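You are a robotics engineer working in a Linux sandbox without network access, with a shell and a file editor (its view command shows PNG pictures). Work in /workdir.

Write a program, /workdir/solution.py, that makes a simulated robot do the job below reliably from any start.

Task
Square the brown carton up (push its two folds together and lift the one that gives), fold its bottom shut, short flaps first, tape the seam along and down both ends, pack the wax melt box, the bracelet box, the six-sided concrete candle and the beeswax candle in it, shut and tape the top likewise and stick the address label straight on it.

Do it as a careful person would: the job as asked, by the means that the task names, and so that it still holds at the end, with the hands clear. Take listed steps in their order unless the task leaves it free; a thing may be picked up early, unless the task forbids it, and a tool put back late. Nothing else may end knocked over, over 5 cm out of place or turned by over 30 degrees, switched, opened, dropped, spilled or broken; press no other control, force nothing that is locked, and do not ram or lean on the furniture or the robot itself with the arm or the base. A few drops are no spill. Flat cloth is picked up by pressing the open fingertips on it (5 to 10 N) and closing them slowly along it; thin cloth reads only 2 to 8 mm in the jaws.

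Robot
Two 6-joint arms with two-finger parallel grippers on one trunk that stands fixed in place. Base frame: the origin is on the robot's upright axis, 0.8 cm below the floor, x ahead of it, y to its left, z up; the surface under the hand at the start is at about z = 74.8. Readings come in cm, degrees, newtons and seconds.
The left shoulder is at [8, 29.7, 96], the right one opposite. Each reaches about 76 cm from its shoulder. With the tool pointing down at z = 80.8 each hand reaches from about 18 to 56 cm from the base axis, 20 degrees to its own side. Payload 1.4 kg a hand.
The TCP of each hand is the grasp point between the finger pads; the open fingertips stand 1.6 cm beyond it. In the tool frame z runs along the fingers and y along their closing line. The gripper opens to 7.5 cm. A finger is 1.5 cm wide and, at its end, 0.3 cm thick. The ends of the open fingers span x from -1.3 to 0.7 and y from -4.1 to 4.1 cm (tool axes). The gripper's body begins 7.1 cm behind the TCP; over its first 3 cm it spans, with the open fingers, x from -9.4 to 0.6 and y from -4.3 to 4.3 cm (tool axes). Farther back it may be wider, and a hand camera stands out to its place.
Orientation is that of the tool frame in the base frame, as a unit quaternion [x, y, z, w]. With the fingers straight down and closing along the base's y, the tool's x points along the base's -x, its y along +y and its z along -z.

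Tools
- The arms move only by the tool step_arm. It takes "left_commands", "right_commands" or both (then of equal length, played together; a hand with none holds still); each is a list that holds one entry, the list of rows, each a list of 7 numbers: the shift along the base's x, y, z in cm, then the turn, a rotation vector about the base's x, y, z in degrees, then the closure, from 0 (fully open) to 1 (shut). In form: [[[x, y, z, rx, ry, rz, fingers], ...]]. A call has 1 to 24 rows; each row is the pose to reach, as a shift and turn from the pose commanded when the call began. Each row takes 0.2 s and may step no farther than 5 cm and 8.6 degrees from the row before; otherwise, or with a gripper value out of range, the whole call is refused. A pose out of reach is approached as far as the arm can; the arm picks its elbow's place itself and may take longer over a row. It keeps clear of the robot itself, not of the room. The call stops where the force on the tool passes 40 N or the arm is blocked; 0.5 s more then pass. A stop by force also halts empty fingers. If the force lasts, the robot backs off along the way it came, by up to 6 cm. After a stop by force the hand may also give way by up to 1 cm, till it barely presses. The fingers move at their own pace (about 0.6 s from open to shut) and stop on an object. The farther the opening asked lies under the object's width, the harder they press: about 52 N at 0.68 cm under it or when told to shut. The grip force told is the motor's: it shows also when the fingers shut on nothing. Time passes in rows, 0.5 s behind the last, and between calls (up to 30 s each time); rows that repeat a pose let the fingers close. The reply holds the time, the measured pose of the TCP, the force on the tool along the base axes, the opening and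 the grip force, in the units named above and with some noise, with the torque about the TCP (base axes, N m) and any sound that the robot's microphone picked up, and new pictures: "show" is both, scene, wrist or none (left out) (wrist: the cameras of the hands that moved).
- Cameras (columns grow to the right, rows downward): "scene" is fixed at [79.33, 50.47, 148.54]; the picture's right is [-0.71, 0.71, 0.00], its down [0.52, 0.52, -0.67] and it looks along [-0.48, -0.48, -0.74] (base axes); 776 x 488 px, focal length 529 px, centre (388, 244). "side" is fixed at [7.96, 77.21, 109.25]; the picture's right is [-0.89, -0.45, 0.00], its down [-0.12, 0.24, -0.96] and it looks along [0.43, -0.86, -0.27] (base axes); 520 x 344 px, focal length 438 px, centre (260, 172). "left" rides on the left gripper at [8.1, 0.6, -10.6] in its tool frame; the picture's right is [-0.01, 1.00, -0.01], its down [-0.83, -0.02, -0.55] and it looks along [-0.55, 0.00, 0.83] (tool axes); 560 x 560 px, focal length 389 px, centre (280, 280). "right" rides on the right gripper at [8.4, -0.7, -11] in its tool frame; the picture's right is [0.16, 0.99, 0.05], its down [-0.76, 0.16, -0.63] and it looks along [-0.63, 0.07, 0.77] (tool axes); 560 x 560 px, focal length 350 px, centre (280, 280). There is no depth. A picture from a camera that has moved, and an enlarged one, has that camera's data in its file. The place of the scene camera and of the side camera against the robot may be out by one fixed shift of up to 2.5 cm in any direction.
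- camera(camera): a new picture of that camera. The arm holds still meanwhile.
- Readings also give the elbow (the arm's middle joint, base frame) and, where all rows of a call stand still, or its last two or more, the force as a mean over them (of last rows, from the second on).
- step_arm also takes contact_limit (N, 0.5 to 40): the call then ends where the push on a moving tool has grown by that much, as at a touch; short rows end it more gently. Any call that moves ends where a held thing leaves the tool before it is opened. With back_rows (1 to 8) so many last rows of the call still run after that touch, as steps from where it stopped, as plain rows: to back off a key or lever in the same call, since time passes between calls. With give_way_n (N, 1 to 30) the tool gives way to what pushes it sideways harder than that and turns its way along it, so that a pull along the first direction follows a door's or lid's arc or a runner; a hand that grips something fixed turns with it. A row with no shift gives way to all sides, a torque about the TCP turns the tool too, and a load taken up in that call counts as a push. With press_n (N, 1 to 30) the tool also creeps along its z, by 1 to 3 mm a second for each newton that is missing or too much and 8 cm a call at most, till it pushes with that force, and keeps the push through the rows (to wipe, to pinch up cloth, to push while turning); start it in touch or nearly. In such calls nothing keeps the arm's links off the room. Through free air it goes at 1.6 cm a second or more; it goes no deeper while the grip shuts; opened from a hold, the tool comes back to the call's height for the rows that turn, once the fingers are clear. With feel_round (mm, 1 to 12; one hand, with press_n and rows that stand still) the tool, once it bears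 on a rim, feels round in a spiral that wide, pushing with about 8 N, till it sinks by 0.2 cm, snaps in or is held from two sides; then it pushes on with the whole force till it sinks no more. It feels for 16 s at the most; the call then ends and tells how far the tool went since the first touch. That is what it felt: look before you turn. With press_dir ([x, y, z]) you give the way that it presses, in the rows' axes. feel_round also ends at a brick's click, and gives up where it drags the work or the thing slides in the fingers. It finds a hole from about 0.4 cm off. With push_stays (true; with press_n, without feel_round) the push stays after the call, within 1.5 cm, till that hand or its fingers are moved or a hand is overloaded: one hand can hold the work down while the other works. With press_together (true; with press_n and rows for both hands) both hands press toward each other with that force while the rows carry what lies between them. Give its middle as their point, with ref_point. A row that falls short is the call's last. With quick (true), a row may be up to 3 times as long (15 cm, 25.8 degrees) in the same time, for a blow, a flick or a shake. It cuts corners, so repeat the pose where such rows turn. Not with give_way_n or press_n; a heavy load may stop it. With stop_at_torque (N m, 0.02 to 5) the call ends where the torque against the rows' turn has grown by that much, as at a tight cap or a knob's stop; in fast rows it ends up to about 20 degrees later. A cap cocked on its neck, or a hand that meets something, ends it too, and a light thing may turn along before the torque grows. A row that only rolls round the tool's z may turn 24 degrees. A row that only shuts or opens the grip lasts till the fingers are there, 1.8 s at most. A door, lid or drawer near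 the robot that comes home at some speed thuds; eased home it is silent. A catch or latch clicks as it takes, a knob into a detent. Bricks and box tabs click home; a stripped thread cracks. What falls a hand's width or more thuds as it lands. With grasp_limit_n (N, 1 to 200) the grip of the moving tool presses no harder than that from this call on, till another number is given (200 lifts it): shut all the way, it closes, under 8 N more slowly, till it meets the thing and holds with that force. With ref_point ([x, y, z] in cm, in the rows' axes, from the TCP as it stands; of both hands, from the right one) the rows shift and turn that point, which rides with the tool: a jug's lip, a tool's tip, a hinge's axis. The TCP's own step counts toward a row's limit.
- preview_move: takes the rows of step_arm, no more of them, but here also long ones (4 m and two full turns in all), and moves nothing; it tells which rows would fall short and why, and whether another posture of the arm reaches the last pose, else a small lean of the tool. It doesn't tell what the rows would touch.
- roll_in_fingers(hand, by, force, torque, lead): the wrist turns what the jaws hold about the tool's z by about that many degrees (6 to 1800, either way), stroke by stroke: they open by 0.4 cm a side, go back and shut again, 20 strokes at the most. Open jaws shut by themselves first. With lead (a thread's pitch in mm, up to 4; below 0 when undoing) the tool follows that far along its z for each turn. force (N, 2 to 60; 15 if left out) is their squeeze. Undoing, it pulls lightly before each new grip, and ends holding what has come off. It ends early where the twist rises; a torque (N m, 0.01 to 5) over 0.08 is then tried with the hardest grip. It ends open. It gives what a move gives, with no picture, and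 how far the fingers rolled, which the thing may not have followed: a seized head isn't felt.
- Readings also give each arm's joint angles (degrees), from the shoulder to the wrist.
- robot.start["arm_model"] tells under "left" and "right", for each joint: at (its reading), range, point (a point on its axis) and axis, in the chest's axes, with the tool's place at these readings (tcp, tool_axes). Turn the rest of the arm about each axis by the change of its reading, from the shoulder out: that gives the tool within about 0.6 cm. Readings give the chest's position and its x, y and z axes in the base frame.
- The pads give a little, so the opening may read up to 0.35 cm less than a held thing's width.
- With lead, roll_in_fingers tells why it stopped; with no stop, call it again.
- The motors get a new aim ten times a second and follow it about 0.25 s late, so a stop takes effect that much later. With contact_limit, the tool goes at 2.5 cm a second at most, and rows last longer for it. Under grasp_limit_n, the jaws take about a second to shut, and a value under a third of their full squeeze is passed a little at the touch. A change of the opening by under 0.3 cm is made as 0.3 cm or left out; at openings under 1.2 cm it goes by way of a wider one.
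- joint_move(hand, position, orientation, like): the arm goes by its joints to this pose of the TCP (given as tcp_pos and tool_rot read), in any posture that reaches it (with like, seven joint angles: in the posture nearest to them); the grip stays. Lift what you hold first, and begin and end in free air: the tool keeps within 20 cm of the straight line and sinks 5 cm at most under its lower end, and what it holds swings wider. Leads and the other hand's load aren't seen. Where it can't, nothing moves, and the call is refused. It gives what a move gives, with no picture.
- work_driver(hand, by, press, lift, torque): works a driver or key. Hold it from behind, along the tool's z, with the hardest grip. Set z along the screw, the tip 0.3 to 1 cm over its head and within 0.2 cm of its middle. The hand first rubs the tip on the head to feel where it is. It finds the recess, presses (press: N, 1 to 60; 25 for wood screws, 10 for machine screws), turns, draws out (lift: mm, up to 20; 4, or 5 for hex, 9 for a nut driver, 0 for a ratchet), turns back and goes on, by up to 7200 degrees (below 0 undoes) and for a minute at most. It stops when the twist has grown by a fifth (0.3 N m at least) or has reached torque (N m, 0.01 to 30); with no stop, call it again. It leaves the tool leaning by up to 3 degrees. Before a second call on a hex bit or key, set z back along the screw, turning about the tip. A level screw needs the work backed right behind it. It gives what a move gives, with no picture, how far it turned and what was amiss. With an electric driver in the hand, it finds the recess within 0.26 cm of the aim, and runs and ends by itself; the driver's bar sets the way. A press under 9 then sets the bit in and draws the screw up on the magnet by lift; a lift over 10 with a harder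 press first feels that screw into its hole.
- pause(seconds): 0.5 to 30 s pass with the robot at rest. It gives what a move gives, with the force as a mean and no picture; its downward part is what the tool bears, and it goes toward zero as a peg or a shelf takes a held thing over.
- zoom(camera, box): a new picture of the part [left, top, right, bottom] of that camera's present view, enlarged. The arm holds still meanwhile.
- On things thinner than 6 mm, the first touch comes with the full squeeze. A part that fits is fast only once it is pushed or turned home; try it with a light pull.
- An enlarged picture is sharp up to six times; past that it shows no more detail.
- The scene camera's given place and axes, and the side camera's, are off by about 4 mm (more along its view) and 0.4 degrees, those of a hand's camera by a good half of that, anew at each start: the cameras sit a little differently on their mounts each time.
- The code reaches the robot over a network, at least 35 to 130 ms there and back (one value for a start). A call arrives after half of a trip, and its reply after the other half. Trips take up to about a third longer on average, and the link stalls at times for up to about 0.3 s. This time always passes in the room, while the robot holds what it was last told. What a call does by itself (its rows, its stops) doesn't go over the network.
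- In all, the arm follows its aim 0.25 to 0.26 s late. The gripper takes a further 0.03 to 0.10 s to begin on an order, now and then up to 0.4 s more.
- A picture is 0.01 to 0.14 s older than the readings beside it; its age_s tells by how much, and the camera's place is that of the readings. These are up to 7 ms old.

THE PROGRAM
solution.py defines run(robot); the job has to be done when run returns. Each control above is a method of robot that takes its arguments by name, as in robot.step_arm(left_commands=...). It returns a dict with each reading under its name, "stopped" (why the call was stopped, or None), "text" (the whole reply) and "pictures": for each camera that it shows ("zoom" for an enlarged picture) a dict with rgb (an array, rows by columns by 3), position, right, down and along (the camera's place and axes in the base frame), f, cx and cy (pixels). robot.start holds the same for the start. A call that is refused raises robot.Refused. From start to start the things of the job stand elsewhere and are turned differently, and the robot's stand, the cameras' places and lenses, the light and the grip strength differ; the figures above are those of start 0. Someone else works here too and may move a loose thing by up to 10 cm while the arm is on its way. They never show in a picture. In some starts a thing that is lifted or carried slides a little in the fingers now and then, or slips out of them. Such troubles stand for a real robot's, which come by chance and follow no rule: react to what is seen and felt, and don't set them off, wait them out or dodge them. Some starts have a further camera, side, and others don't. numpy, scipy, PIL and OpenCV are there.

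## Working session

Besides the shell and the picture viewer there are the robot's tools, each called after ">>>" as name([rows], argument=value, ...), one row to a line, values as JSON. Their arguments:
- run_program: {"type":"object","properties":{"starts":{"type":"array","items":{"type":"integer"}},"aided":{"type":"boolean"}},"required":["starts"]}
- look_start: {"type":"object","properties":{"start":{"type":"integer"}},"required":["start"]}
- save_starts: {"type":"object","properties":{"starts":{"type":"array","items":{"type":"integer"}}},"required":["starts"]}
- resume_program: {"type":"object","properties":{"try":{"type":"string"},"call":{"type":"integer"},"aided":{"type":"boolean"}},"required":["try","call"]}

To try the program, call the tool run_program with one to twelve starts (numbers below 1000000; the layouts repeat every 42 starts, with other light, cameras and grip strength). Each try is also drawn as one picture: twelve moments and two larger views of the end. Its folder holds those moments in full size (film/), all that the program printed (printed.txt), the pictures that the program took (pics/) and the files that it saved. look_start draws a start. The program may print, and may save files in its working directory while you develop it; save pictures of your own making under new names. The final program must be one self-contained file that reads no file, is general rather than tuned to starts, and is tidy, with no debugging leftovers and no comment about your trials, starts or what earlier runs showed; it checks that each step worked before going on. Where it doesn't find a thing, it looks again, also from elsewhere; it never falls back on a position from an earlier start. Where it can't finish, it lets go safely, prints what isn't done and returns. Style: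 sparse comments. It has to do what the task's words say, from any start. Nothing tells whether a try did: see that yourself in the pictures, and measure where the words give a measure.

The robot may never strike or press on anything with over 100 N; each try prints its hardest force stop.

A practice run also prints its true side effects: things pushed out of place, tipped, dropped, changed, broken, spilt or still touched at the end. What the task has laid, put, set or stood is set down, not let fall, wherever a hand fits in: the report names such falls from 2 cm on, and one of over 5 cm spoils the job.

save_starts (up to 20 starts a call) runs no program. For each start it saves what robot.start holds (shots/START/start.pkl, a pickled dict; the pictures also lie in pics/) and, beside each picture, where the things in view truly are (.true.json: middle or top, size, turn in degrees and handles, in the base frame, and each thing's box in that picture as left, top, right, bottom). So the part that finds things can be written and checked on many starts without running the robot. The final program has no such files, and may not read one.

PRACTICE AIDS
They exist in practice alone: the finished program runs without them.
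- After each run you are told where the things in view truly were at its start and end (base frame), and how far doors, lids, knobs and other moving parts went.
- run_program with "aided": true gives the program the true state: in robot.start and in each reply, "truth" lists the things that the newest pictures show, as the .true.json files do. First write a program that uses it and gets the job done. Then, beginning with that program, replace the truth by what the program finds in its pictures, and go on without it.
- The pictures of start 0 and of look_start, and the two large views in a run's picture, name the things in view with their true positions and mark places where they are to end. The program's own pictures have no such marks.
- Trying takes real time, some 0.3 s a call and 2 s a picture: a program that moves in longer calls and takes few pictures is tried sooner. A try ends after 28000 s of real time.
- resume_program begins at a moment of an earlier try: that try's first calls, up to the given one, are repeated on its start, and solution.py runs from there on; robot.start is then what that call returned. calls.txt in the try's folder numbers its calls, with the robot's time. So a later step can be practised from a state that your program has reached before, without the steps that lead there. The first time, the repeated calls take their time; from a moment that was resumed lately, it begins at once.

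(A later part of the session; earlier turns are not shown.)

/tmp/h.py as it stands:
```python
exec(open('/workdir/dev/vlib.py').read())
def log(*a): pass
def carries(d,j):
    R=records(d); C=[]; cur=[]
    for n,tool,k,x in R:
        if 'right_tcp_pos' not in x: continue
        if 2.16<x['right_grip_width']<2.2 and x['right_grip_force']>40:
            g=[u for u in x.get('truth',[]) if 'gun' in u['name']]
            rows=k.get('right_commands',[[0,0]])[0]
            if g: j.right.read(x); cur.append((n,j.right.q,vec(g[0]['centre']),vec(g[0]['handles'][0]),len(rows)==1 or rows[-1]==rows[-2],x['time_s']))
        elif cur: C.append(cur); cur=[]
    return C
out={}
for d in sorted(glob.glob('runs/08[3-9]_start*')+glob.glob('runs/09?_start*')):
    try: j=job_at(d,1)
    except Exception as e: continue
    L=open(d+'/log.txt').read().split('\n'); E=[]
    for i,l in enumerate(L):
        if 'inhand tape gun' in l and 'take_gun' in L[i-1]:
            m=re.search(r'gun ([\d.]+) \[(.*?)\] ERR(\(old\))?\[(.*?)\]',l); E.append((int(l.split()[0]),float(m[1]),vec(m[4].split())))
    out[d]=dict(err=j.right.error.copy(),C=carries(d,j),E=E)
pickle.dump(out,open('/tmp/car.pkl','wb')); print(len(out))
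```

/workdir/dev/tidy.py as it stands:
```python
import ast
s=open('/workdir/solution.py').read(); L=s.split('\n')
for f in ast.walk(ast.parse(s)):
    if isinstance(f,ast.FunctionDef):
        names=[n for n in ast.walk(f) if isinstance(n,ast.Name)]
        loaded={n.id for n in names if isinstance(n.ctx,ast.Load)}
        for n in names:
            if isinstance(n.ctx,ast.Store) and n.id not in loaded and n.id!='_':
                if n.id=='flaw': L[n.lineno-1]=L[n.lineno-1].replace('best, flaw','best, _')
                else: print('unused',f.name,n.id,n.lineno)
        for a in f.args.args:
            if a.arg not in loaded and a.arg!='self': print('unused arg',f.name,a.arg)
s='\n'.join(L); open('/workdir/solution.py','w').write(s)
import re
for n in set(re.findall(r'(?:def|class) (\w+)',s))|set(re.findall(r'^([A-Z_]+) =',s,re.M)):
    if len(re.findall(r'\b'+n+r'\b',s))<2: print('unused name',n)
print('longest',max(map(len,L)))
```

```bash
cd /workdir && cat dev/b.sh && dev/b.sh final && wc solution.py && python3 -m pyflakes solution.py 2>&1 | head; cp solution.py /tmp/final_111.py; diff /tmp/final_105.py solution.py
```

```text
#!/bin/bash
# b.sh LAST : dev build; b.sh final : clean build
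cd /workdir; cat src/[a-z]_*.py > solution.py
if [ "$1" = final ]; then sed -i '/^ *log(.*)$/d' solution.py; python3 dev/tidy.py; else cat dev/h.py $2 >> solution.py; echo "LAST = ${1:-99}" >> solution.py; fi
python3 -m py_compile solution.py; python3 -m pyflakes solution.py 2>/dev/null | grep -v "imported but\|redefinition"; wc -l solution.py
unused arg pillar_parts _
unused arg see views
longest 133
2501 solution.py
  2501  15022 123062 solution.py
python3.13: No module named pyflakes
1331a1332,1346
>     def crowding(self, item, sites):
>         """How far the sites lack room beside other things and inside the table's edge."""
>         centres = seen_from_base(sites[:, None], Aim(item.discs, np.eye(3))).point
>         return (2 * lack(self.room_for(item, sites, dots(self.neighbours(item)) * (X + Y)), 5)
>                 + 4 * lack((self.inset(centres) - item.discs[:, 2]).min(1), 2))
> 
>     def free_site(self, item):
>         """A place for the held item near the one that it came from."""
>         arm, moves = item.held, np.stack(grid(range(-18, 19, 2), range(-18, 19, 2), [0], range(-60, 61, 15)), -1)
>         sites = item.x[:4] + moves
>         cost = norm(moves / vec(8, 8, 1, 40), axis=1) + self.crowding(item, sites)
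>         best, _ = self.rig.choose({arm: postures(arm, sites, [item.grasp, above(item.grasp, 5)])}, cost, 1,
>                                      shape=self.neighbours(item) + self.card_behind(item), alone=True)
>         return sites[best]
> 
1335,1337c1350
<         centres = seen_from_base(sites[:, None], Aim(item.discs, np.eye(3))).point
<         price = (price + 2 * lack(self.room_for(item, sites, dots(others) * (X + Y)), 5)
<                  + 4 * lack((self.inset(centres) - item.discs[:, 2]).min(1), 2))
---
>         price = price + self.crowding(item, sites)
1968c1981
<         def roll(stages, face=ZERO, speed=.6, veer=ZERO):
---
>         def roll(stages, face=ZERO, speed=.6, veer=ZERO, lower=0.):
1971c1984
<             for aim in roll_tape(grasp, rim + BOARD, stages):
---
>             for aim in roll_tape(grasp, rim + BOARD - lower, stages):
1981a1995,2009
>         def round_near_edge():
>             """Goes in lower if the taut tape draws the roller back onto the top."""
>             on_top = depth()
>             roll(TAPE_NEAR_EDGE[:1])
>             for lower in (0, 1.2, 2.4):
>                 for tries in range(5):
>                     roll(TAPE_NEAR_EDGE[1:2], veer=-X * (tries > 0))
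>                     if depth() > on_top + .8:
>                         break
>                 roll(TAPE_NEAR_EDGE[2:], lower=lower)
>                 heard = roll(TAPE_NEAR_END[:1], X, lower=lower)
>                 if depth() > on_top + .4:
>                     break
>             return heard
> 
1996,2002c2024
<         on_top = depth()
<         roll(TAPE_NEAR_EDGE[:2])
<         for _ in range(4):
<             if depth() < on_top + .8:
<                 roll(TAPE_NEAR_EDGE[1:2], veer=-X)
<         roll(TAPE_NEAR_EDGE[2:])
<         heard = roll(TAPE_NEAR_END, X)
---
>         heard = round_near_edge() + roll(TAPE_NEAR_END[1:], X)
2413a2436,2442
>     def carton_has_moved(self, *arms):
>         before = self.carton.x
>         if self.carton.model is standing_carton:
>             with suppress(Failed):
>                 self.watch(*arms)
>         return norm((self.carton.x - before)[:4] / vec(2, 2, 2, 8)) > 1
> 
2425c2454,2455
<                 self.put(thing, thing.x, thing.grasp)
---
>                 moved = self.carton_has_moved(*(arm for arm in arms if arm is not thing.held))
>                 self.put(thing, self.free_site(thing) if moved else thing.x, thing.grasp)
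```

```bash
cd /workdir && grep -n "def see\b" -A8 solution.py | head -60; grep -n "flaw" solution.py; sed -n 2395,2501p solution.py
```

```text
891:    def see(self, x, views):
892-        self.x = x
893-
894-    @property
895-    def shape(self):
896-        return self.model(self.x)
897-
898-    bulk = shape
899-
--
947:    def see(self, x, views):
948-        ways = [x, x + np.r_[self.height * attitude(x)[:, 2], 180, 0, 0, 0]] if x[5] and self.period == 60 else [x]
949-        self.x = max(ways, key=lambda x: evidence(self.model(x)[-1:], views, self.model(x)[:-1], .5))
950-
951-    @property
952-    def discs(self):
953-        if self.period < 180:
954-            return vec([(0, 0, self.length / 2)])
955-        return vec([(end * self.length / 4, 0, .62 * self.width) for end in (-1, 1)])
734:        """Index and flaw of the best of many series of postures: cheap, clear of things, off the joints' ends."""
736:        flaw = sum(lack(margin(q).min(1), 10) for q in series.values())
739:        for batch in np.array_split(np.argsort(cost + flaw), 1 + len(cost) // 60):
740:            if (cost + flaw)[batch[0]] >= total:
743:                flaw[batch] += lack(self.gap(arm, q[batch], **options).min(1), room)
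744:            k = batch[np.argmin((cost + flaw)[batch])]
745:            if (cost + flaw)[k] < total:
746:                best, total = k, (cost + flaw)[k]
747:        return best, flaw[best]
862:        best, flaw = self.choose({arm: q}, cost, room=4)
863:        if flaw > 2:
1315:        flaws = lack(margin(postures(self.arm_for(item), sites, [grasp_on(item, item.tilt, r) for r in roll])), 15)
1316:        return np.minimum(flaws.min(-1), 12) + np.minimum(flaws, 3).mean(-1) / 5
1326:    def grasp_flaws(self, item, sites, grasps, others):
1359:        easy = np.argsort(cost + self.grasp_flaws(item, item.x, up, others))[:12]
1364:        best, flaw = self.rig.choose({arm: q}, cost, 1, opening=7, shape=others + self.card_behind(item))
1365:        if flaw > 2.5 and item.x[5] > lying:
1368:        if flaw > 2.5 and item is not self.gun and not lying and (self.clear_lane(item) or self.coax(item, up)):
1370:        if flaw > HOPELESS:
1408:        flaws = np.sqrt(self.grasp_flaws(good, np.vstack([good.x[:4], after]), grasps, others).min(1))
1409:        gain = flaws[0] - flaws[1:] - lack(self.room_for(good, after, dots(others)) + 1, 1.5) - lack(self.inset(after[:, :3]), 3)
1417:        best, flaw = self.rig.choose({arm: postures(arm, good.x, aims)}, cost, 1, opening=0,
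1419:        if flaw > 5 or gain[k[best]] < 0:
2230:        picks = self.grasp_flaws(good, good.x, up, self.screens(good)) + abs(cants) / 20
2243:        best, flaw = self.rig.choose({arm: q}, cost, 1.3, opening=good.width + .6, shape=self.screens(good), alone=True)
2245:        if picks[g, k] + flaw > 3 and not good.restaged or picks[g, k] > HOPELESS:

ATTEMPTS = 6


class Job(Packer):
    STEPS = (('survey', 'finding the things'),
             ('make_room', 'making room for the carton'),
             ('square', 'squaring the carton'),
             ('stand', 'standing it bottom up'),
             ('fold_short_flaps', 'folding the short bottom flaps'),
             ('fold_long_flaps', 'folding the long bottom flaps'),
             ('take_gun', 'taking the tape gun'),
             ('tape', 'taping the bottom'),
             ('turn_over', 'turning the carton over'),
             ('open_top', 'opening its top'),
             ('pack', 'packing the goods'),
             ('fold_top_short_flaps', 'folding the short top flaps'),
             ('fold_long_flaps', 'folding the long top flaps'),
             ('take_gun', 'taking the tape gun again'),
             ('tape', 'taping the top'),
             ('label', 'sticking the label on'),
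             ('smooth_label', 'smoothing the label down'),
             ('put_gun_back', 'putting the tape gun back'))

    def withdraw(self, arm):
        p, R = arm.pose()
        back, up, ahead, aside = grid((0, 3, 6), (3, 6, 9, 12), (-3, 0, 3), (-3, 0, 3, 6, 9))
        shifts = np.c_[ahead, aside * arm.side, up] - np.outer(back, R[:, 2])
        q = arm.joints(p + shifts[:, None] * vec(.5, 1)[:, None], R, ZERO)
        cost = norm(shifts - 7 * Z + 3 * R[:, 2], axis=1) / 5 + 4 * lack(self.rig.other(arm).distance(*arm.balls(q)).min(1), 10)
        best, _ = self.rig.choose({arm: q}, cost)
        self.rig.move({arm: [arm.to(p + fraction * shifts[best], R, by=ZERO) for fraction in (0, .5, 1)]}, 1.5)

    def note_slip(self, thing):
        arm, carton = thing.held, self.carton
        carried = arm.point(arm.load.mean(0)) - corners(thing.shape).mean(0)
        self.release(thing, thing.x[:4] + np.r_[carried[:2], 0, 0], 4)
        thing.upset = True
        if thing in self.goods and carton.model is standing_carton and carton.holds(thing.middle):
            thing.packed = carton.slot_of(thing.x)

    def carton_has_moved(self, *arms):
        before = self.carton.x
        if self.carton.model is standing_carton:
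            with suppress(Failed):
                self.watch(*arms)
        return norm((self.carton.x - before)[:4] / vec(2, 2, 2, 8)) > 1

    def back_off(self, *arms):
        """Frees the hands after a mishap."""
        for thing in self.things:
            if thing.held and (thing is self.carton or thing.held.width < thing.span - 1):
                self.note_slip(thing)
        for arm in sorted(arms, key=lambda arm: -arm.point()[2]):
            if self.rig.gap(arm, arm.q) < 2.5:
                with suppress(Failed):
                    self.withdraw(arm)
        for thing in self.things:
            if thing.held:
                moved = self.carton_has_moved(*(arm for arm in arms if arm is not thing.held))
                self.put(thing, self.free_site(thing) if moved else thing.x, thing.grasp)

    def recover(self, step):
        if step == 'take_gun':
            return self.back_off(self.right)
        self.back_off(*self.rig.arms)
        if step in ('survey', 'make_room', 'put_gun_back'):
            return
        if self.carton.model is lying_carton:
            self.watch_tube()
        elif self.carton.model is tumbling_carton:
            self.watch_tumbling()
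        elif step == 'tape':
            self.prepare_to_tape_again()
        else:
            self.watch(*self.rig.arms)

    def do(self, step):
        self.rig.body_margin = 0
        for attempt in range(ATTEMPTS):
            self.rig.attempt = min(attempt, 3)
            try:
                if attempt:
                    self.recover(step)
                return getattr(self, step)()
            except self.rig.troubles as trouble:
                if attempt == ATTEMPTS - 1:
                    raise

    def give_up(self):
        for action in (partial(self.back_off, *self.rig.arms), *(partial(self.rig.stand_by, arm) for arm in self.rig.arms)):
            try:
                action()
            except self.rig.troubles as trouble:
                print('The hands may not be clear:', trouble)


def run(robot):
    job = Job(robot)
    for done, (step, _) in enumerate(job.STEPS):
        try:
            job.do(step)
        except job.rig.troubles as trouble:
            job.give_up()
            print(f'Stopped because {trouble}. Not done:', ', '.join(words for _, words in job.STEPS[done:]))
            return
    print('The carton is packed, taped and labelled.')
```

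```bash
cd /workdir && grep -n "self.rig.choose({arm: postures(arm, sites, \[item.grasp" -A1 src/*.py && sed -i 's/^ \{37\}shape=self.neighbours(item) + self.card_behind(item), alone=True)/                                  shape=self.neighbours(item) + self.card_behind(item), alone=True)/' src/f_goods.py && sed -i '/return getattr(self, step)()/{n;s/except self.rig.troubles as trouble:/except self.rig.troubles:/}' src/y_run.py && grep -n "return getattr(self, step)()" -A6 src/y_run.py; ls runs | tail -3
```

```text
src/f_goods.py:195:        best, flaw = self.rig.choose({arm: postures(arm, sites, [item.grasp, above(item.grasp, 5)])}, cost, 1,
src/f_goods.py-196-                                     shape=self.neighbours(item) + self.card_behind(item), alone=True)
88:                return getattr(self, step)()
89-            except self.rig.troubles:
90-                log('!!TROUBLE', trouble)
91-                if attempt == ATTEMPTS - 1:
92-                    raise
93-
94-    def give_up(self):
108_start205
109_start205
110_start205
```

```bash
cd /workdir && sed -i "s/log('!!TROUBLE', trouble)/log('!!TROUBLE', __import__('sys').exc_info()[1])/" src/y_run.py && sed -n 190,200p src/f_goods.py && cat dev/tidy.py
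```

```text
    def free_site(self, item):
        """A place for the held item near the one that it came from."""
        arm, moves = item.held, np.stack(grid(range(-18, 19, 2), range(-18, 19, 2), [0], range(-60, 61, 15)), -1)
        sites = item.x[:4] + moves
        cost = norm(moves / vec(8, 8, 1, 40), axis=1) + self.crowding(item, sites)
        best, flaw = self.rig.choose({arm: postures(arm, sites, [item.grasp, above(item.grasp, 5)])}, cost, 1,
                                  shape=self.neighbours(item) + self.card_behind(item), alone=True)
        log('free site', moves[best], flaw, cost[best])
        return sites[best]

    def plan_shift(self, item, sites, price, lying=0):
import ast
s=open('/workdir/solution.py').read(); L=s.split('\n')
for f in ast.walk(ast.parse(s)):
    if isinstance(f,ast.FunctionDef):
        names=[n for n in ast.walk(f) if isinstance(n,ast.Name)]
        loaded={n.id for n in names if isinstance(n.ctx,ast.Load)}
        for n in names:
            if isinstance(n.ctx,ast.Store) and n.id not in loaded and n.id!='_':
                if n.id=='flaw': L[n.lineno-1]=L[n.lineno-1].replace('best, flaw','best, _')
                else: print('unused',f.name,n.id,n.lineno)
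        for a in f.args.args:
            if a.arg not in loaded and a.arg!='self': print('unused arg',f.name,a.arg)
s='\n'.join(L); open('/workdir/solution.py','w').write(s)
import re
for n in set(re.findall(r'(?:def|class) (\w+)',s))|set(re.findall(r'^([A-Z_]+) =',s,re.M)):
    if len(re.findall(r'\b'+n+r'\b',s))<2: print('unused name',n)
print('longest',max(map(len,L)))
```

```bash
cd /workdir && dev/b.sh final && cp solution.py /tmp/final_111.py && rm -rf /tmp/src_111 && cp -r src /tmp/src_111 && grep -n "log(\|open(\|truth\|pickle\|#" solution.py | head -40; grep -n "free_site" -A9 solution.py | head -14
```

```text
unused arg pillar_parts _
unused arg see views
longest 133
2501 solution.py
24:# ---------------------------------------------------------------- geometry
85:# ---------------------------------------------------------------- arm model
151:# ---------------------------------------------------------------- shapes
152:# A shape is a list of convex prisms, each given as its two rings of corners.
237:# ---------------------------------------------------------------- pictures
245:    r, g, b = cv2.split(cv2.GaussianBlur(np.log(rgb.astype(np.float32) + 12), (0, 0), .8))
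419:# ---------------------------------------------------------------- the things
521:# ---------------------------------------------------------------- the robot
523:# How far the truth may lie from the readings: joint zeros, TCP shift, base tilt, camera shift, camera turn.
853:        cost = norm(q - arm.q, axis=1) / 70 + (4 * np.log(far / distance)) ** 2 + ((steep - slope) / 20) ** 2
870:# ---------------------------------------------------------------- finding things
1153:# ---------------------------------------------------------------- handling
1427:# ---------------------------------------------------------------- the carton
1612:    def break_open(self, attempt):
1691:                self.break_open(attempt)
1755:            if abs(found.x - rough.x)[[LEFT_FLAP, RIGHT_FLAP]].max() > 30:  # the cameras were fitted to a wrong flap
1908:# ---------------------------------------------------------------- taping and turning over
1911:# Roller along the seam and above the top, the gun's pitch, push outward and downward, the gun's yaw.
2017:        grasp = self.in_hand(gun, grasp)  # the push on the far end may have twisted it in the fingers
2144:# ---------------------------------------------------------------- packing and labelling
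2394:# ---------------------------------------------------------------- the job
1338:    def free_site(self, item):
1339-        """A place for the held item near the one that it came from."""
1340-        arm, moves = item.held, np.stack(grid(range(-18, 19, 2), range(-18, 19, 2), [0], range(-60, 61, 15)), -1)
1341-        sites = item.x[:4] + moves
1342-        cost = norm(moves / vec(8, 8, 1, 40), axis=1) + self.crowding(item, sites)
1343-        best, _ = self.rig.choose({arm: postures(arm, sites, [item.grasp, above(item.grasp, 5)])}, cost, 1,
1344-                                  shape=self.neighbours(item) + self.card_behind(item), alone=True)
1345-        return sites[best]
1346-
1347-    def plan_shift(self, item, sites, price, lying=0):
--
2455:                self.put(thing, self.free_site(thing) if moved else thing.x, thing.grasp)
2456-
2457-    def recover(self, step):
```

>>> run_program(starts=[217,218,219,220,221,222,223,224,225,226,227,228])

```text
start 217: the program ran to its end; ended at 1289 s after 640 calls; force stops 0; side effects: none; picture: runs/111_start217/film.png
truly, at the start (base frame, cm): brown carton middle [41.2, -6.8, 73.7], turned -97.0 degrees; wax melt box middle [49.4, 15.3, 74.8], turned -158.0 degrees; brown carton inside top [36.6, -6.2, 81.3], turned -97.0 degrees; bracelet box middle [58.8, 25.4, 75.0], turned -169.0 degrees; six-sided concrete candle middle [41.3, 35.5, 75.6], turned 102.0 degrees; beeswax candle middle [34.5, 12.2, 77.2], turned 71.0 degrees; address label middle [30.6, -59.2, 81.0], turned -122.0 degrees; label feeder middle [32.8, -60.6, 77.2], turned -122.0 degrees; brown carton left bottom flap middle [33.0, -2.8, 74.3], turned to 0.0 degrees (shut 90.0, open 0.0); brown carton front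 bottom flap middle [32.2, -5.7, 73.7], turned to 0.0 degrees (shut 90.0, open 0.0); brown carton left wall middle [41.6, -3.9, 74.3], turned to 2.0 degrees (shut 90.0, open 0.0); red tape gun middle [43.2, -40.4, 76.4], turned -13.0 degrees; brown carton left top flap middle [50.3, -5.0, 74.3], turned to 0.0 degrees (shut 90.0, open 0.0); brown carton right bottom flap middle [30.3, -23.6, 73.9], turned to -0.0 degrees (shut 90.0, open 0.0); brown carton right wall middle [39.0, -24.7, 73.9], turned to 2.0 degrees (shut 90.0, open 0.0); brown carton back bottom flap middle [30.3, -20.6, 74.6], turned to 0.0 degrees (shut 90.0, open 0.0)
truly, at the end (base frame, cm): brown carton middle [42.4, 4.2, 79.0], turned 35.0 degrees; wax melt box middle [52.2, 0.5, 75.5], turned 33.0 degrees; brown carton inside top [46.8, -2.1, 74.3], turned 35.0 degrees; bracelet box middle [52.2, 0.6, 78.4], turned -146.0 degrees; six-sided concrete candle middle [41.5, -7.5, 76.3], turned 65.0 degrees; beeswax candle middle [45.2, -1.4, 77.7], turned 37.0 degrees; address label middle [47.2, -5.5, 84.5], turned -55.0 degrees; red tape gun middle [43.0, -40.5, 76.4], turned -14.0 degrees; label feeder middle [32.8, -60.6, 77.2], turned -122.0 degrees; brown carton left wall middle [38.0, -8.2, 79.0], turned to 89.8 degrees (shut 90.0, open 0.0); brown carton left top flap middle [41.2, -6.0, 83.9], turned to 90.0 degrees (shut 90.0, open 0.0)
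truly, parts that move: brown carton left bottom flap turns from 90 (shut) to 0 (open) degrees: 0 at the start, 0 to 152 on the way, 89.7 at the end; brown carton front bottom flap turns from 90 (shut) to 0 (open) degrees: 0 at the start, -0.2 to 90.7 on the way, 90 at the end; brown carton left wall turns from 90 (shut) to 0 (open) degrees: 2 at the start, 2 to 132.3 on the way, 89.8 at the end; brown carton left top flap turns from 90 (shut) to 0 (open) degrees: 0 at the start, -110.6 to 99.1 on the way, 90 at the end; brown carton right bottom flap turns from 90 (shut) to 0 (open) degrees: -0 at the start, -0 to 152 on the way, 89.9 at the end; brown carton right wall turns from 90 (shut) to 0 (open) degrees: 2 at the start, 2 to 132.3 on the way, 89.8 at the end; brown carton back bottom flap turns from 90 (shut) to 0 (open) degrees: 0 at the start, -11.7 to 91.1 on the way, 90 at the end; brown carton front top flap turns from 90 (shut) to 0 (open) degrees: 0 at the start, -4.9 to 90.3 on the way, 90.2 at the end
The carton is packed, taped and labelled.

start 218: the program ran to its end; ended at 1271 s after 610 calls; force stops 0; side effects: none; picture: runs/111_start218/film.png
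truly, at the start (base frame, cm): brown carton middle [48.3, 11.8, 75.0], turned -90.0 degrees; wax melt box middle [50.5, 42.8, 76.1], turned -143.0 degrees; brown carton inside top [43.5, 11.8, 82.7], turned -90.0 degrees; bracelet box middle [42.1, 31.2, 76.3], turned 163.0 degrees; six-sided concrete candle middle [53.7, 30.2, 77.1], turned 91.0 degrees; beeswax candle middle [26.6, 33.6, 78.9], turned 109.0 degrees; address label middle [56.5, -45.3, 82.3], turned -107.0 degrees; brown carton back bottom flap middle [39.2, -3.2, 75.9], turned to 0.0 degrees (shut 90.0, open 0.0); brown carton right bottom flap middle [39.6, -6.2, 75.3], turned to -0.0 degrees (shut 90.0, open 0.0); brown carton front bottom flap middle [39.1, 11.8, 75.0], turned to 0.0 degrees (shut 90.0, open 0.0); brown carton left bottom flap middle [39.5, 14.8, 75.7], turned to 0.0 degrees (shut 90.0, open 0.0); brown carton back wall middle [48.3, -3.2, 75.9], turned to 178.0 degrees (shut 90.0, open 0.0); brown carton right wall middle [48.3, -6.2, 75.3], turned to 2.0 degrees (shut 90.0, open 0.0); brown carton left wall middle [48.2, 14.8, 75.7], turned to 2.0 degrees (shut 90.0, open 0.0); brown carton back top flap middle [57.4, -3.2, 75.9], turned to 0.0 degrees (shut 90.0, open 0.0); red tape gun middle [49.9, -22.7, 77.7], turned 5.0 degrees
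truly, at the end (base frame, cm): brown carton middle [43.7, 5.6, 80.3], turned 35.0 degrees; wax melt box middle [53.1, 3.2, 76.8], turned 35.0 degrees; brown carton inside top [48.1, -0.7, 75.6], turned 35.0 degrees; bracelet box middle [53.0, 3.3, 79.6], turned 36.0 degrees; six-sided concrete candle middle [43.3, -5.9, 77.8], turned 75.0 degrees; beeswax candle middle [46.7, 0.1, 79.4], turned 136.0 degrees; address label middle [48.4, -3.7, 85.8], turned -54.0 degrees; label feeder middle [59.0, -46.1, 78.6], turned -107.0 degrees; red tape gun middle [49.9, -23.1, 77.7], turned 6.0 degrees; brown carton left wall middle [39.5, -6.9, 80.3], turned to 89.8 degrees (shut 90.0, open 0.0); brown carton left top flap middle [42.6, -4.7, 85.2], turned to 89.9 degrees (shut 90.0, open 0.0)
truly, parts that move: brown carton back bottom flap turns from 90 (shut) to 0 (open) degrees: 0 at the start, -11.9 to 90.8 on the way, 90 at the end; brown carton right bottom flap turns from 90 (shut) to 0 (open) degrees: -0 at the start, -0 to 151.1 on the way, 89.7 at the end; brown carton front bottom flap turns from 90 (shut) to 0 (open) degrees: 0 at the start, 0 to 90.7 on the way, 90 at the end; brown carton left bottom flap turns from 90 (shut) to 0 (open) degrees: 0 at the start, 0 to 148.8 on the way, 89.7 at the end; brown carton back wall turns from 90 (shut) to 0 (open) degrees: 178 at the start, 45 to 178 on the way, 90.2 at the end; brown carton right wall turns from 90 (shut) to 0 (open) degrees: 2 at the start, 2 to 135 on the way, 89.8 at the end; brown carton left wall turns from 90 (shut) to 0 (open) degrees: 2 at the start, 2 to 135 on the way, 89.8 at the end; brown carton back top flap turns from 90 (shut) to 0 (open) degrees: 0 at the start, -1.7 to 90.3 on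 the way, 90.2 at the end
The carton is packed, taped and labelled.

start 219: the program ran to its end; ended at 1270 s after 617 calls; force stops 0; side effects: none; picture: runs/111_start219/film.png
truly, at the start (base frame, cm): brown carton middle [43.0, 7.0, 74.9], turned -70.0 degrees; wax melt box middle [62.6, 1.8, 76.1], turned -70.0 degrees; brown carton inside top [38.5, 5.4, 82.6], turned -70.0 degrees; bracelet box middle [53.8, 33.3, 76.3], turned 1.0 degrees; six-sided concrete candle middle [37.2, 28.0, 76.9], turned -33.0 degrees; beeswax candle middle [49.3, 48.1, 78.5], turned -72.0 degrees; address label middle [59.9, -46.1, 82.2], turned -49.0 degrees; brown carton front bottom flap middle [34.4, 3.9, 74.9], turned to 0.0 degrees (shut 90.0, open 0.0); brown carton back bottom flap middle [39.5, -10.2, 75.8], turned to 0.0 degrees (shut 90.0, open 0.0); brown carton left bottom flap middle [33.7, 6.8, 75.5], turned to 0.0 degrees (shut 90.0, open 0.0); brown carton right bottom flap middle [40.9, -12.9, 75.1], turned to -0.0 degrees (shut 90.0, open 0.0); brown carton left wall middle [41.9, 9.8, 75.5], turned to 2.0 degrees (shut 90.0, open 0.0); brown carton back wall middle [48.1, -7.1, 75.8], turned to 178.0 degrees (shut 90.0, open 0.0); brown carton left top flap middle [50.2, 12.8, 75.5], turned to 0.0 degrees (shut 90.0, open 0.0); brown carton front top flap middle [51.6, 10.1, 74.9], turned to 0.0 degrees (shut 90.0, open 0.0); brown carton back top flap middle [56.7, -4.0, 75.8], turned to 0.0 degrees (shut 90.0, open 0.0)
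truly, at the end (base frame, cm): brown carton middle [44.2, 5.9, 80.2], turned 34.0 degrees; wax melt box middle [53.8, 2.4, 76.8], turned -146.0 degrees; brown carton inside top [48.6, -0.5, 75.5], turned 34.0 degrees; bracelet box middle [54.0, 2.5, 79.7], turned -147.0 degrees; six-sided concrete candle middle [43.5, -5.9, 77.6], turned -117.0 degrees; beeswax candle middle [46.6, 0.2, 79.1], turned -165.0 degrees; address label middle [48.4, -3.7, 85.7], turned -55.0 degrees
truly, parts that move: brown carton front bottom flap turns from 90 (shut) to 0 (open) degrees: 0 at the start, -1.9 to 90.6 on the way, 90 at the end; brown carton back bottom flap turns from 90 (shut) to 0 (open) degrees: 0 at the start, -12.8 to 90.8 on the way, 90 at the end; brown carton left bottom flap turns from 90 (shut) to 0 (open) degrees: 0 at the start, 0 to 149.5 on the way, 89.7 at the end; brown carton right bottom flap turns from 90 (shut) to 0 (open) degrees: -0 at the start, -0 to 153.3 on the way, 89.7 at the end; brown carton left wall turns from 90 (shut) to 0 (open) degrees: 2 at the start, 2 to 132.3 on the way, 89.1 at the end; brown carton back wall turns from 90 (shut) to 0 (open) degrees: 178 at the start, 47.7 to 178 on the way, 90.9 at the end; brown carton left top flap turns from 90 (shut) to 0 (open) degrees: 0 at the start, -111.4 to 99.3 on the way, 89.9 at the end; brown carton front top flap turns from 90 (shut) to 0 (open) degrees: 0 at the start, -1.5 to 90.3 on the way, 90.2 at the end
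The carton is packed, taped and labelled.

start 220: the program ran to its end; ended at 1297 s after 642 calls; force stops 0; side effects: none; picture: runs/111_start220/film.png
truly, at the start (base frame, cm): brown carton middle [34.2, 3.5, 73.4], turned -70.0 degrees; wax melt box middle [45.4, 31.8, 74.6], turned 41.0 degrees; brown carton inside top [29.7, 1.9, 81.0], turned -70.0 degrees; bracelet box middle [58.9, 37.0, 74.8], turned 144.0 degrees; six-sided concrete candle middle [26.5, 27.0, 75.4], turned 138.0 degrees; beeswax candle middle [34.6, 21.1, 77.2], turned -16.0 degrees; address label middle [43.9, -46.9, 80.7], turned -93.0 degrees; brown carton front bottom flap middle [25.6, 0.4, 73.4], turned to 0.0 degrees (shut 90.0, open 0.0); brown carton back bottom flap middle [30.7, -13.7, 74.3], turned to 0.0 degrees (shut 90.0, open 0.0); brown carton left bottom flap middle [24.9, 3.4, 74.0], turned to 0.0 degrees (shut 90.0, open 0.0); brown carton right bottom flap middle [32.1, -16.4, 73.6], turned to -0.0 degrees (shut 90.0, open 0.0); brown carton back wall middle [39.3, -10.5, 74.3], turned to 178.0 degrees (shut 90.0, open 0.0); brown carton left wall middle [33.1, 6.4, 74.0], turned to 2.0 degrees (shut 90.0, open 0.0); brown carton left top flap middle [41.3, 9.4, 74.0], turned to 0.0 degrees (shut 90.0, open 0.0); brown carton front top flap middle [42.7, 6.7, 73.4], turned to 0.0 degrees (shut 90.0, open 0.0); brown carton back top flap middle [47.9, -7.4, 74.3], turned to 0.0 degrees (shut 90.0, open 0.0)
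truly, at the end (base frame, cm): brown carton middle [43.5, 6.1, 78.7], turned 33.0 degrees; wax melt box middle [53.2, 1.8, 75.3], turned -147.0 degrees; brown carton inside top [47.7, -0.3, 74.0], turned 33.0 degrees; bracelet box middle [52.9, 1.7, 78.2], turned -148.0 degrees; six-sided concrete candle middle [42.9, -5.4, 76.2], turned 135.0 degrees; beeswax candle middle [45.8, 0.3, 77.7], turned 6.0 degrees; address label middle [47.7, -3.9, 84.2], turned -56.0 degrees; label feeder middle [46.5, -47.1, 76.9], turned -93.0 degrees; red tape gun middle [40.5, -28.7, 76.1], turned 9.0 degrees; brown carton left wall middle [38.7, -6.1, 78.7], turned to 89.7 degrees (shut 90.0, open 0.0); brown carton left top flap middle [41.9, -4.0, 83.6], turned to 89.9 degrees (shut 90.0, open 0.0)
truly, parts that move: brown carton front bottom flap turns from 90 (shut) to 0 (open) degrees: 0 at the start, -0.3 to 90.8 on the way, 90 at the end; brown carton back bottom flap turns from 90 (shut) to 0 (open) degrees: 0 at the start, -11.7 to 90.9 on the way, 90 at the end; brown carton left bottom flap turns from 90 (shut) to 0 (open) degrees: 0 at the start, 0 to 152.4 on the way, 89.7 at the end; brown carton right bottom flap turns from 90 (shut) to 0 (open) degrees: -0 at the start, -0 to 150.4 on the way, 89.7 at the end; brown carton back wall turns from 90 (shut) to 0 (open) degrees: 178 at the start, 45 to 178 on the way, 90.3 at the end; brown carton left wall turns from 90 (shut) to 0 (open) degrees: 2 at the start, 2 to 135 on the way, 89.7 at the end; brown carton left top flap turns from 90 (shut) to 0 (open) degrees: 0 at the start, -108.3 to 96.4 on the way, 89.9 at the end; brown carton front top flap turns from 90 (shut) to 0 (open) degrees: 0 at the start, -1.1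 to 90.3 on the way, 90.2 at the end
The carton is packed, taped and labelled.

start 221: the program ran to its end; ended at 1306 s after 622 calls; force stops 0; side effects: none; picture: runs/111_start221/film.png
truly, at the start (base frame, cm): brown carton middle [43.7, 5.2, 75.1], turned -80.0 degrees; wax melt box middle [50.9, 42.6, 76.2], turned 25.0 degrees; brown carton inside top [39.1, 4.3, 82.8], turned -80.0 degrees; bracelet box middle [40.1, 33.8, 76.4], turned -14.0 degrees; six-sided concrete candle middle [49.1, 29.4, 76.9], turned 143.0 degrees; beeswax candle middle [64.2, 22.1, 78.5], turned 83.0 degrees; address label middle [34.9, -45.6, 82.4], turned -101.0 degrees; brown carton back bottom flap middle [37.5, -11.2, 76.0], turned to 0.0 degrees (shut 90.0, open 0.0); brown carton front bottom flap middle [34.8, 3.5, 75.1], turned to 0.0 degrees (shut 90.0, open 0.0); brown carton left bottom flap middle [34.6, 6.6, 75.7], turned to 0.0 degrees (shut 90.0, open 0.0); brown carton back wall middle [46.4, -9.6, 76.0], turned to 178.0 degrees (shut 90.0, open 0.0); brown carton left wall middle [43.2, 8.1, 75.7], turned to 2.0 degrees (shut 90.0, open 0.0); red tape gun middle [43.1, -25.4, 77.8], turned -23.0 degrees; brown carton left top flap middle [51.8, 9.7, 75.7], turned to 0.0 degrees (shut 90.0, open 0.0); brown carton back top flap middle [55.4, -7.9, 76.0], turned to 0.0 degrees (shut 90.0, open 0.0); brown carton front top flap middle [52.7, 6.8, 75.1], turned to 0.0 degrees (shut 90.0, open 0.0)
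truly, at the end (base frame, cm): brown carton middle [45.0, 5.8, 80.4], turned 35.0 degrees; wax melt box middle [54.5, 3.2, 76.9], turned -144.0 degrees; brown carton inside top [49.5, -0.5, 75.7], turned 35.0 degrees; bracelet box middle [54.6, 3.3, 79.7], turned -143.0 degrees; six-sided concrete candle middle [44.4, -5.9, 77.6], turned 127.0 degrees; beeswax candle middle [47.6, 0.4, 79.0], turned -157.0 degrees; address label middle [49.8, -4.0, 85.9], turned -53.0 degrees; label feeder middle [37.4, -46.1, 78.7], turned -101.0 degrees; red tape gun middle [43.0, -25.4, 77.8], turned -24.0 degrees; brown carton left wall middle [40.8, -6.6, 80.4], turned to 89.4 degrees (shut 90.0, open 0.0)
truly, parts that move: brown carton back bottom flap turns from 90 (shut) to 0 (open) degrees: 0 at the start, -12.6 to 90.8 on the way, 90 at the end; brown carton front bottom flap turns from 90 (shut) to 0 (open) degrees: 0 at the start, 0 to 90.7 on the way, 90 at the end; brown carton left bottom flap turns from 90 (shut) to 0 (open) degrees: 0 at the start, 0 to 154.5 on the way, 89.7 at the end; brown carton back wall turns from 90 (shut) to 0 (open) degrees: 178 at the start, 45 to 178 on the way, 90.6 at the end; brown carton left wall turns from 90 (shut) to 0 (open) degrees: 2 at the start, 2 to 135 on the way, 89.4 at the end; brown carton left top flap turns from 90 (shut) to 0 (open) degrees: 0 at the start, -108.3 to 97.5 on the way, 90 at the end; brown carton back top flap turns from 90 (shut) to 0 (open) degrees: 0 at the start, -0.8 to 90.3 on the way, 90.3 at the end; brown carton front top flap turns from 90 (shut) to 0 (open) degrees: 0 at the start, -0.9 to 90.3 on the way, 90.2 at the end
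The carton is packed, taped and labelled.

start 222: the program ran to its end; ended at 1245 s after 612 calls; force stops 0; side effects: none; picture: runs/111_start222/film.png
truly, at the start (base frame, cm): brown carton middle [50.4, 17.7, 74.2], turned -124.0 degrees; wax melt box middle [55.1, 44.9, 75.3], turned -83.0 degrees; brown carton inside top [46.5, 20.3, 81.8], turned -124.0 degrees; bracelet box middle [67.8, 42.5, 75.5], turned -145.0 degrees; six-sided concrete candle middle [68.4, 34.1, 76.1], turned 65.0 degrees; beeswax candle middle [48.0, 52.2, 77.8], turned -32.0 degrees; address label middle [51.3, -36.8, 81.5], turned -96.0 degrees; brown carton right bottom flap middle [33.1, 7.6, 74.4], turned to -0.0 degrees (shut 90.0, open 0.0); brown carton back bottom flap middle [34.5, 10.3, 75.1], turned to 0.0 degrees (shut 90.0, open 0.0); brown carton right wall middle [40.4, 2.7, 74.4], turned to 2.0 degrees (shut 90.0, open 0.0); brown carton back wall middle [42.1, 5.2, 75.1], turned to 178.0 degrees (shut 90.0, open 0.0); brown carton right top flap middle [47.7, -2.2, 74.4], turned to -0.0 degrees (shut 90.0, open 0.0); brown carton back top flap middle [49.7, 0.1, 75.1], turned to 0.0 degrees (shut 90.0, open 0.0); red tape gun middle [45.5, -20.3, 76.9], turned 5.0 degrees; brown carton front bottom flap middle [42.8, 22.7, 74.2], turned to 0.0 degrees (shut 90.0, open 0.0); brown carton left bottom flap middle [44.8, 25.0, 74.8], turned to 0.0 degrees (shut 90.0, open 0.0)
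truly, at the end (base frame, cm): brown carton middle [42.9, 6.5, 79.5], turned 38.0 degrees; wax melt box middle [52.0, 4.1, 76.0], turned -142.0 degrees; brown carton inside top [47.6, 0.4, 74.8], turned 38.0 degrees; bracelet box middle [52.2, 4.4, 78.8], turned -142.0 degrees; six-sided concrete candle middle [42.7, -5.4, 76.8], turned 68.0 degrees; beeswax candle middle [45.9, 1.2, 78.3], turned -124.0 degrees; address label middle [48.3, -2.7, 85.0], turned -51.0 degrees; label feeder middle [53.8, -37.0, 77.7], turned -96.0 degrees; red tape gun middle [46.6, -21.4, 76.9], turned 6.0 degrees; brown carton left wall middle [39.2, -6.1, 79.5], turned to 89.2 degrees (shut 90.0, open 0.0)
truly, parts that move: brown carton right bottom flap turns from 90 (shut) to 0 (open) degrees: -0 at the start, -0 to 154.8 on the way, 89.7 at the end; brown carton back bottom flap turns from 90 (shut) to 0 (open) degrees: 0 at the start, -12.6 to 90.8 on the way, 90 at the end; brown carton right wall turns from 90 (shut) to 0 (open) degrees: 2 at the start, 2 to 132.7 on the way, 89.2 at the end; brown carton back wall turns from 90 (shut) to 0 (open) degrees: 178 at the start, 47.3 to 178 on the way, 90.8 at the end; brown carton right top flap turns from 90 (shut) to 0 (open) degrees: -0 at the start, -111.6 to 98.1 on the way, 90 at the end; brown carton back top flap turns from 90 (shut) to 0 (open) degrees: 0 at the start, -4 to 90.3 on the way, 90.3 at the end; brown carton front bottom flap turns from 90 (shut) to 0 (open) degrees: 0 at the start, -1.6 to 90.6 on the way, 90 at the end; brown carton left bottom flap turns from 90 (shut) to 0 (open) degrees: 0 at the start, 0 to 149.7 on the way, 89.7 at the end
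The carton is packed, taped and labelled.

start 223: the program ran to its end; ended at 1258 s after 617 calls; force stops 0; side effects: none; picture: runs/111_start223/film.png
truly, at the start (base frame, cm): brown carton middle [46.9, 9.9, 74.3], turned -91.0 degrees; wax melt box middle [45.5, 40.3, 75.5], turned 21.0 degrees; brown carton inside top [42.2, 10.0, 81.9], turned -91.0 degrees; bracelet box middle [64.4, 23.8, 75.7], turned -104.0 degrees; six-sided concrete candle middle [46.2, 27.4, 76.2], turned 147.0 degrees; beeswax candle middle [56.5, 33.8, 77.8], turned -70.0 degrees; address label middle [49.2, -47.0, 81.6], turned -89.0 degrees; brown carton back bottom flap middle [37.6, -4.9, 75.2], turned to 0.0 degrees (shut 90.0, open 0.0); brown carton right bottom flap middle [37.9, -7.9, 74.5], turned to -0.0 degrees (shut 90.0, open 0.0); brown carton front bottom flap middle [37.8, 10.1, 74.3], turned to 0.0 degrees (shut 90.0, open 0.0); brown carton left bottom flap middle [38.2, 13.1, 74.9], turned to 0.0 degrees (shut 90.0, open 0.0); brown carton back wall middle [46.7, -5.1, 75.2], turned to 178.0 degrees (shut 90.0, open 0.0); brown carton left wall middle [46.9, 12.9, 74.9], turned to 2.0 degrees (shut 90.0, open 0.0); brown carton left top flap middle [55.7, 12.8, 74.9], turned to 0.0 degrees (shut 90.0, open 0.0); brown carton back top flap middle [55.8, -5.2, 75.2], turned to 0.0 degrees (shut 90.0, open 0.0); brown carton front top flap middle [56.0, 9.8, 74.3], turned to 0.0 degrees (shut 90.0, open 0.0)
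truly, at the end (base frame, cm): brown carton middle [44.0, 5.7, 79.6], turned 34.0 degrees; wax melt box middle [53.9, 1.9, 76.2], turned -146.0 degrees; brown carton inside top [48.3, -0.7, 74.9], turned 34.0 degrees; bracelet box middle [54.1, 2.1, 79.2], turned -144.0 degrees; six-sided concrete candle middle [43.4, -5.8, 76.9], turned 123.0 degrees; beeswax candle middle [46.5, -0.1, 78.3], turned -147.0 degrees; address label middle [48.6, -4.4, 85.1], turned -56.0 degrees; label feeder middle [51.8, -47.0, 77.8], turned -89.0 degrees; red tape gun middle [56.8, -25.7, 77.0], turned -25.0 degrees; brown carton left wall middle [39.6, -6.6, 79.6], turned to 89.0 degrees (shut 90.0, open 0.0); brown carton left top flap middle [42.7, -4.4, 84.5], turned to 90.0 degrees (shut 90.0, open 0.0)
truly, parts that move: brown carton back bottom flap turns from 90 (shut) to 0 (open) degrees: 0 at the start, -12.8 to 90.8 on the way, 90 at the end; brown carton right bottom flap turns from 90 (shut) to 0 (open) degrees: -0 at the start, -0 to 152.7 on the way, 89.7 at the end; brown carton front bottom flap turns from 90 (shut) to 0 (open) degrees: 0 at the start, -1.5 to 90.6 on the way, 90 at the end; brown carton left bottom flap turns from 90 (shut) to 0 (open) degrees: 0 at the start, 0 to 153.4 on the way, 89.7 at the end; brown carton back wall turns from 90 (shut) to 0 (open) degrees: 178 at the start, 49.1 to 178 on the way, 91 at the end; brown carton left wall turns from 90 (shut) to 0 (open) degrees: 2 at the start, 2 to 130.9 on the way, 89 at the end; brown carton left top flap turns from 90 (shut) to 0 (open) degrees: 0 at the start, -111.9 to 99.3 on the way, 90 at the end; brown carton back top flap turns from 90 (shut) to 0 (open) degrees: 0 at the start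, -6.7 to 90.3 on the way, 90.3 at the end
The carton is packed, taped and labelled.

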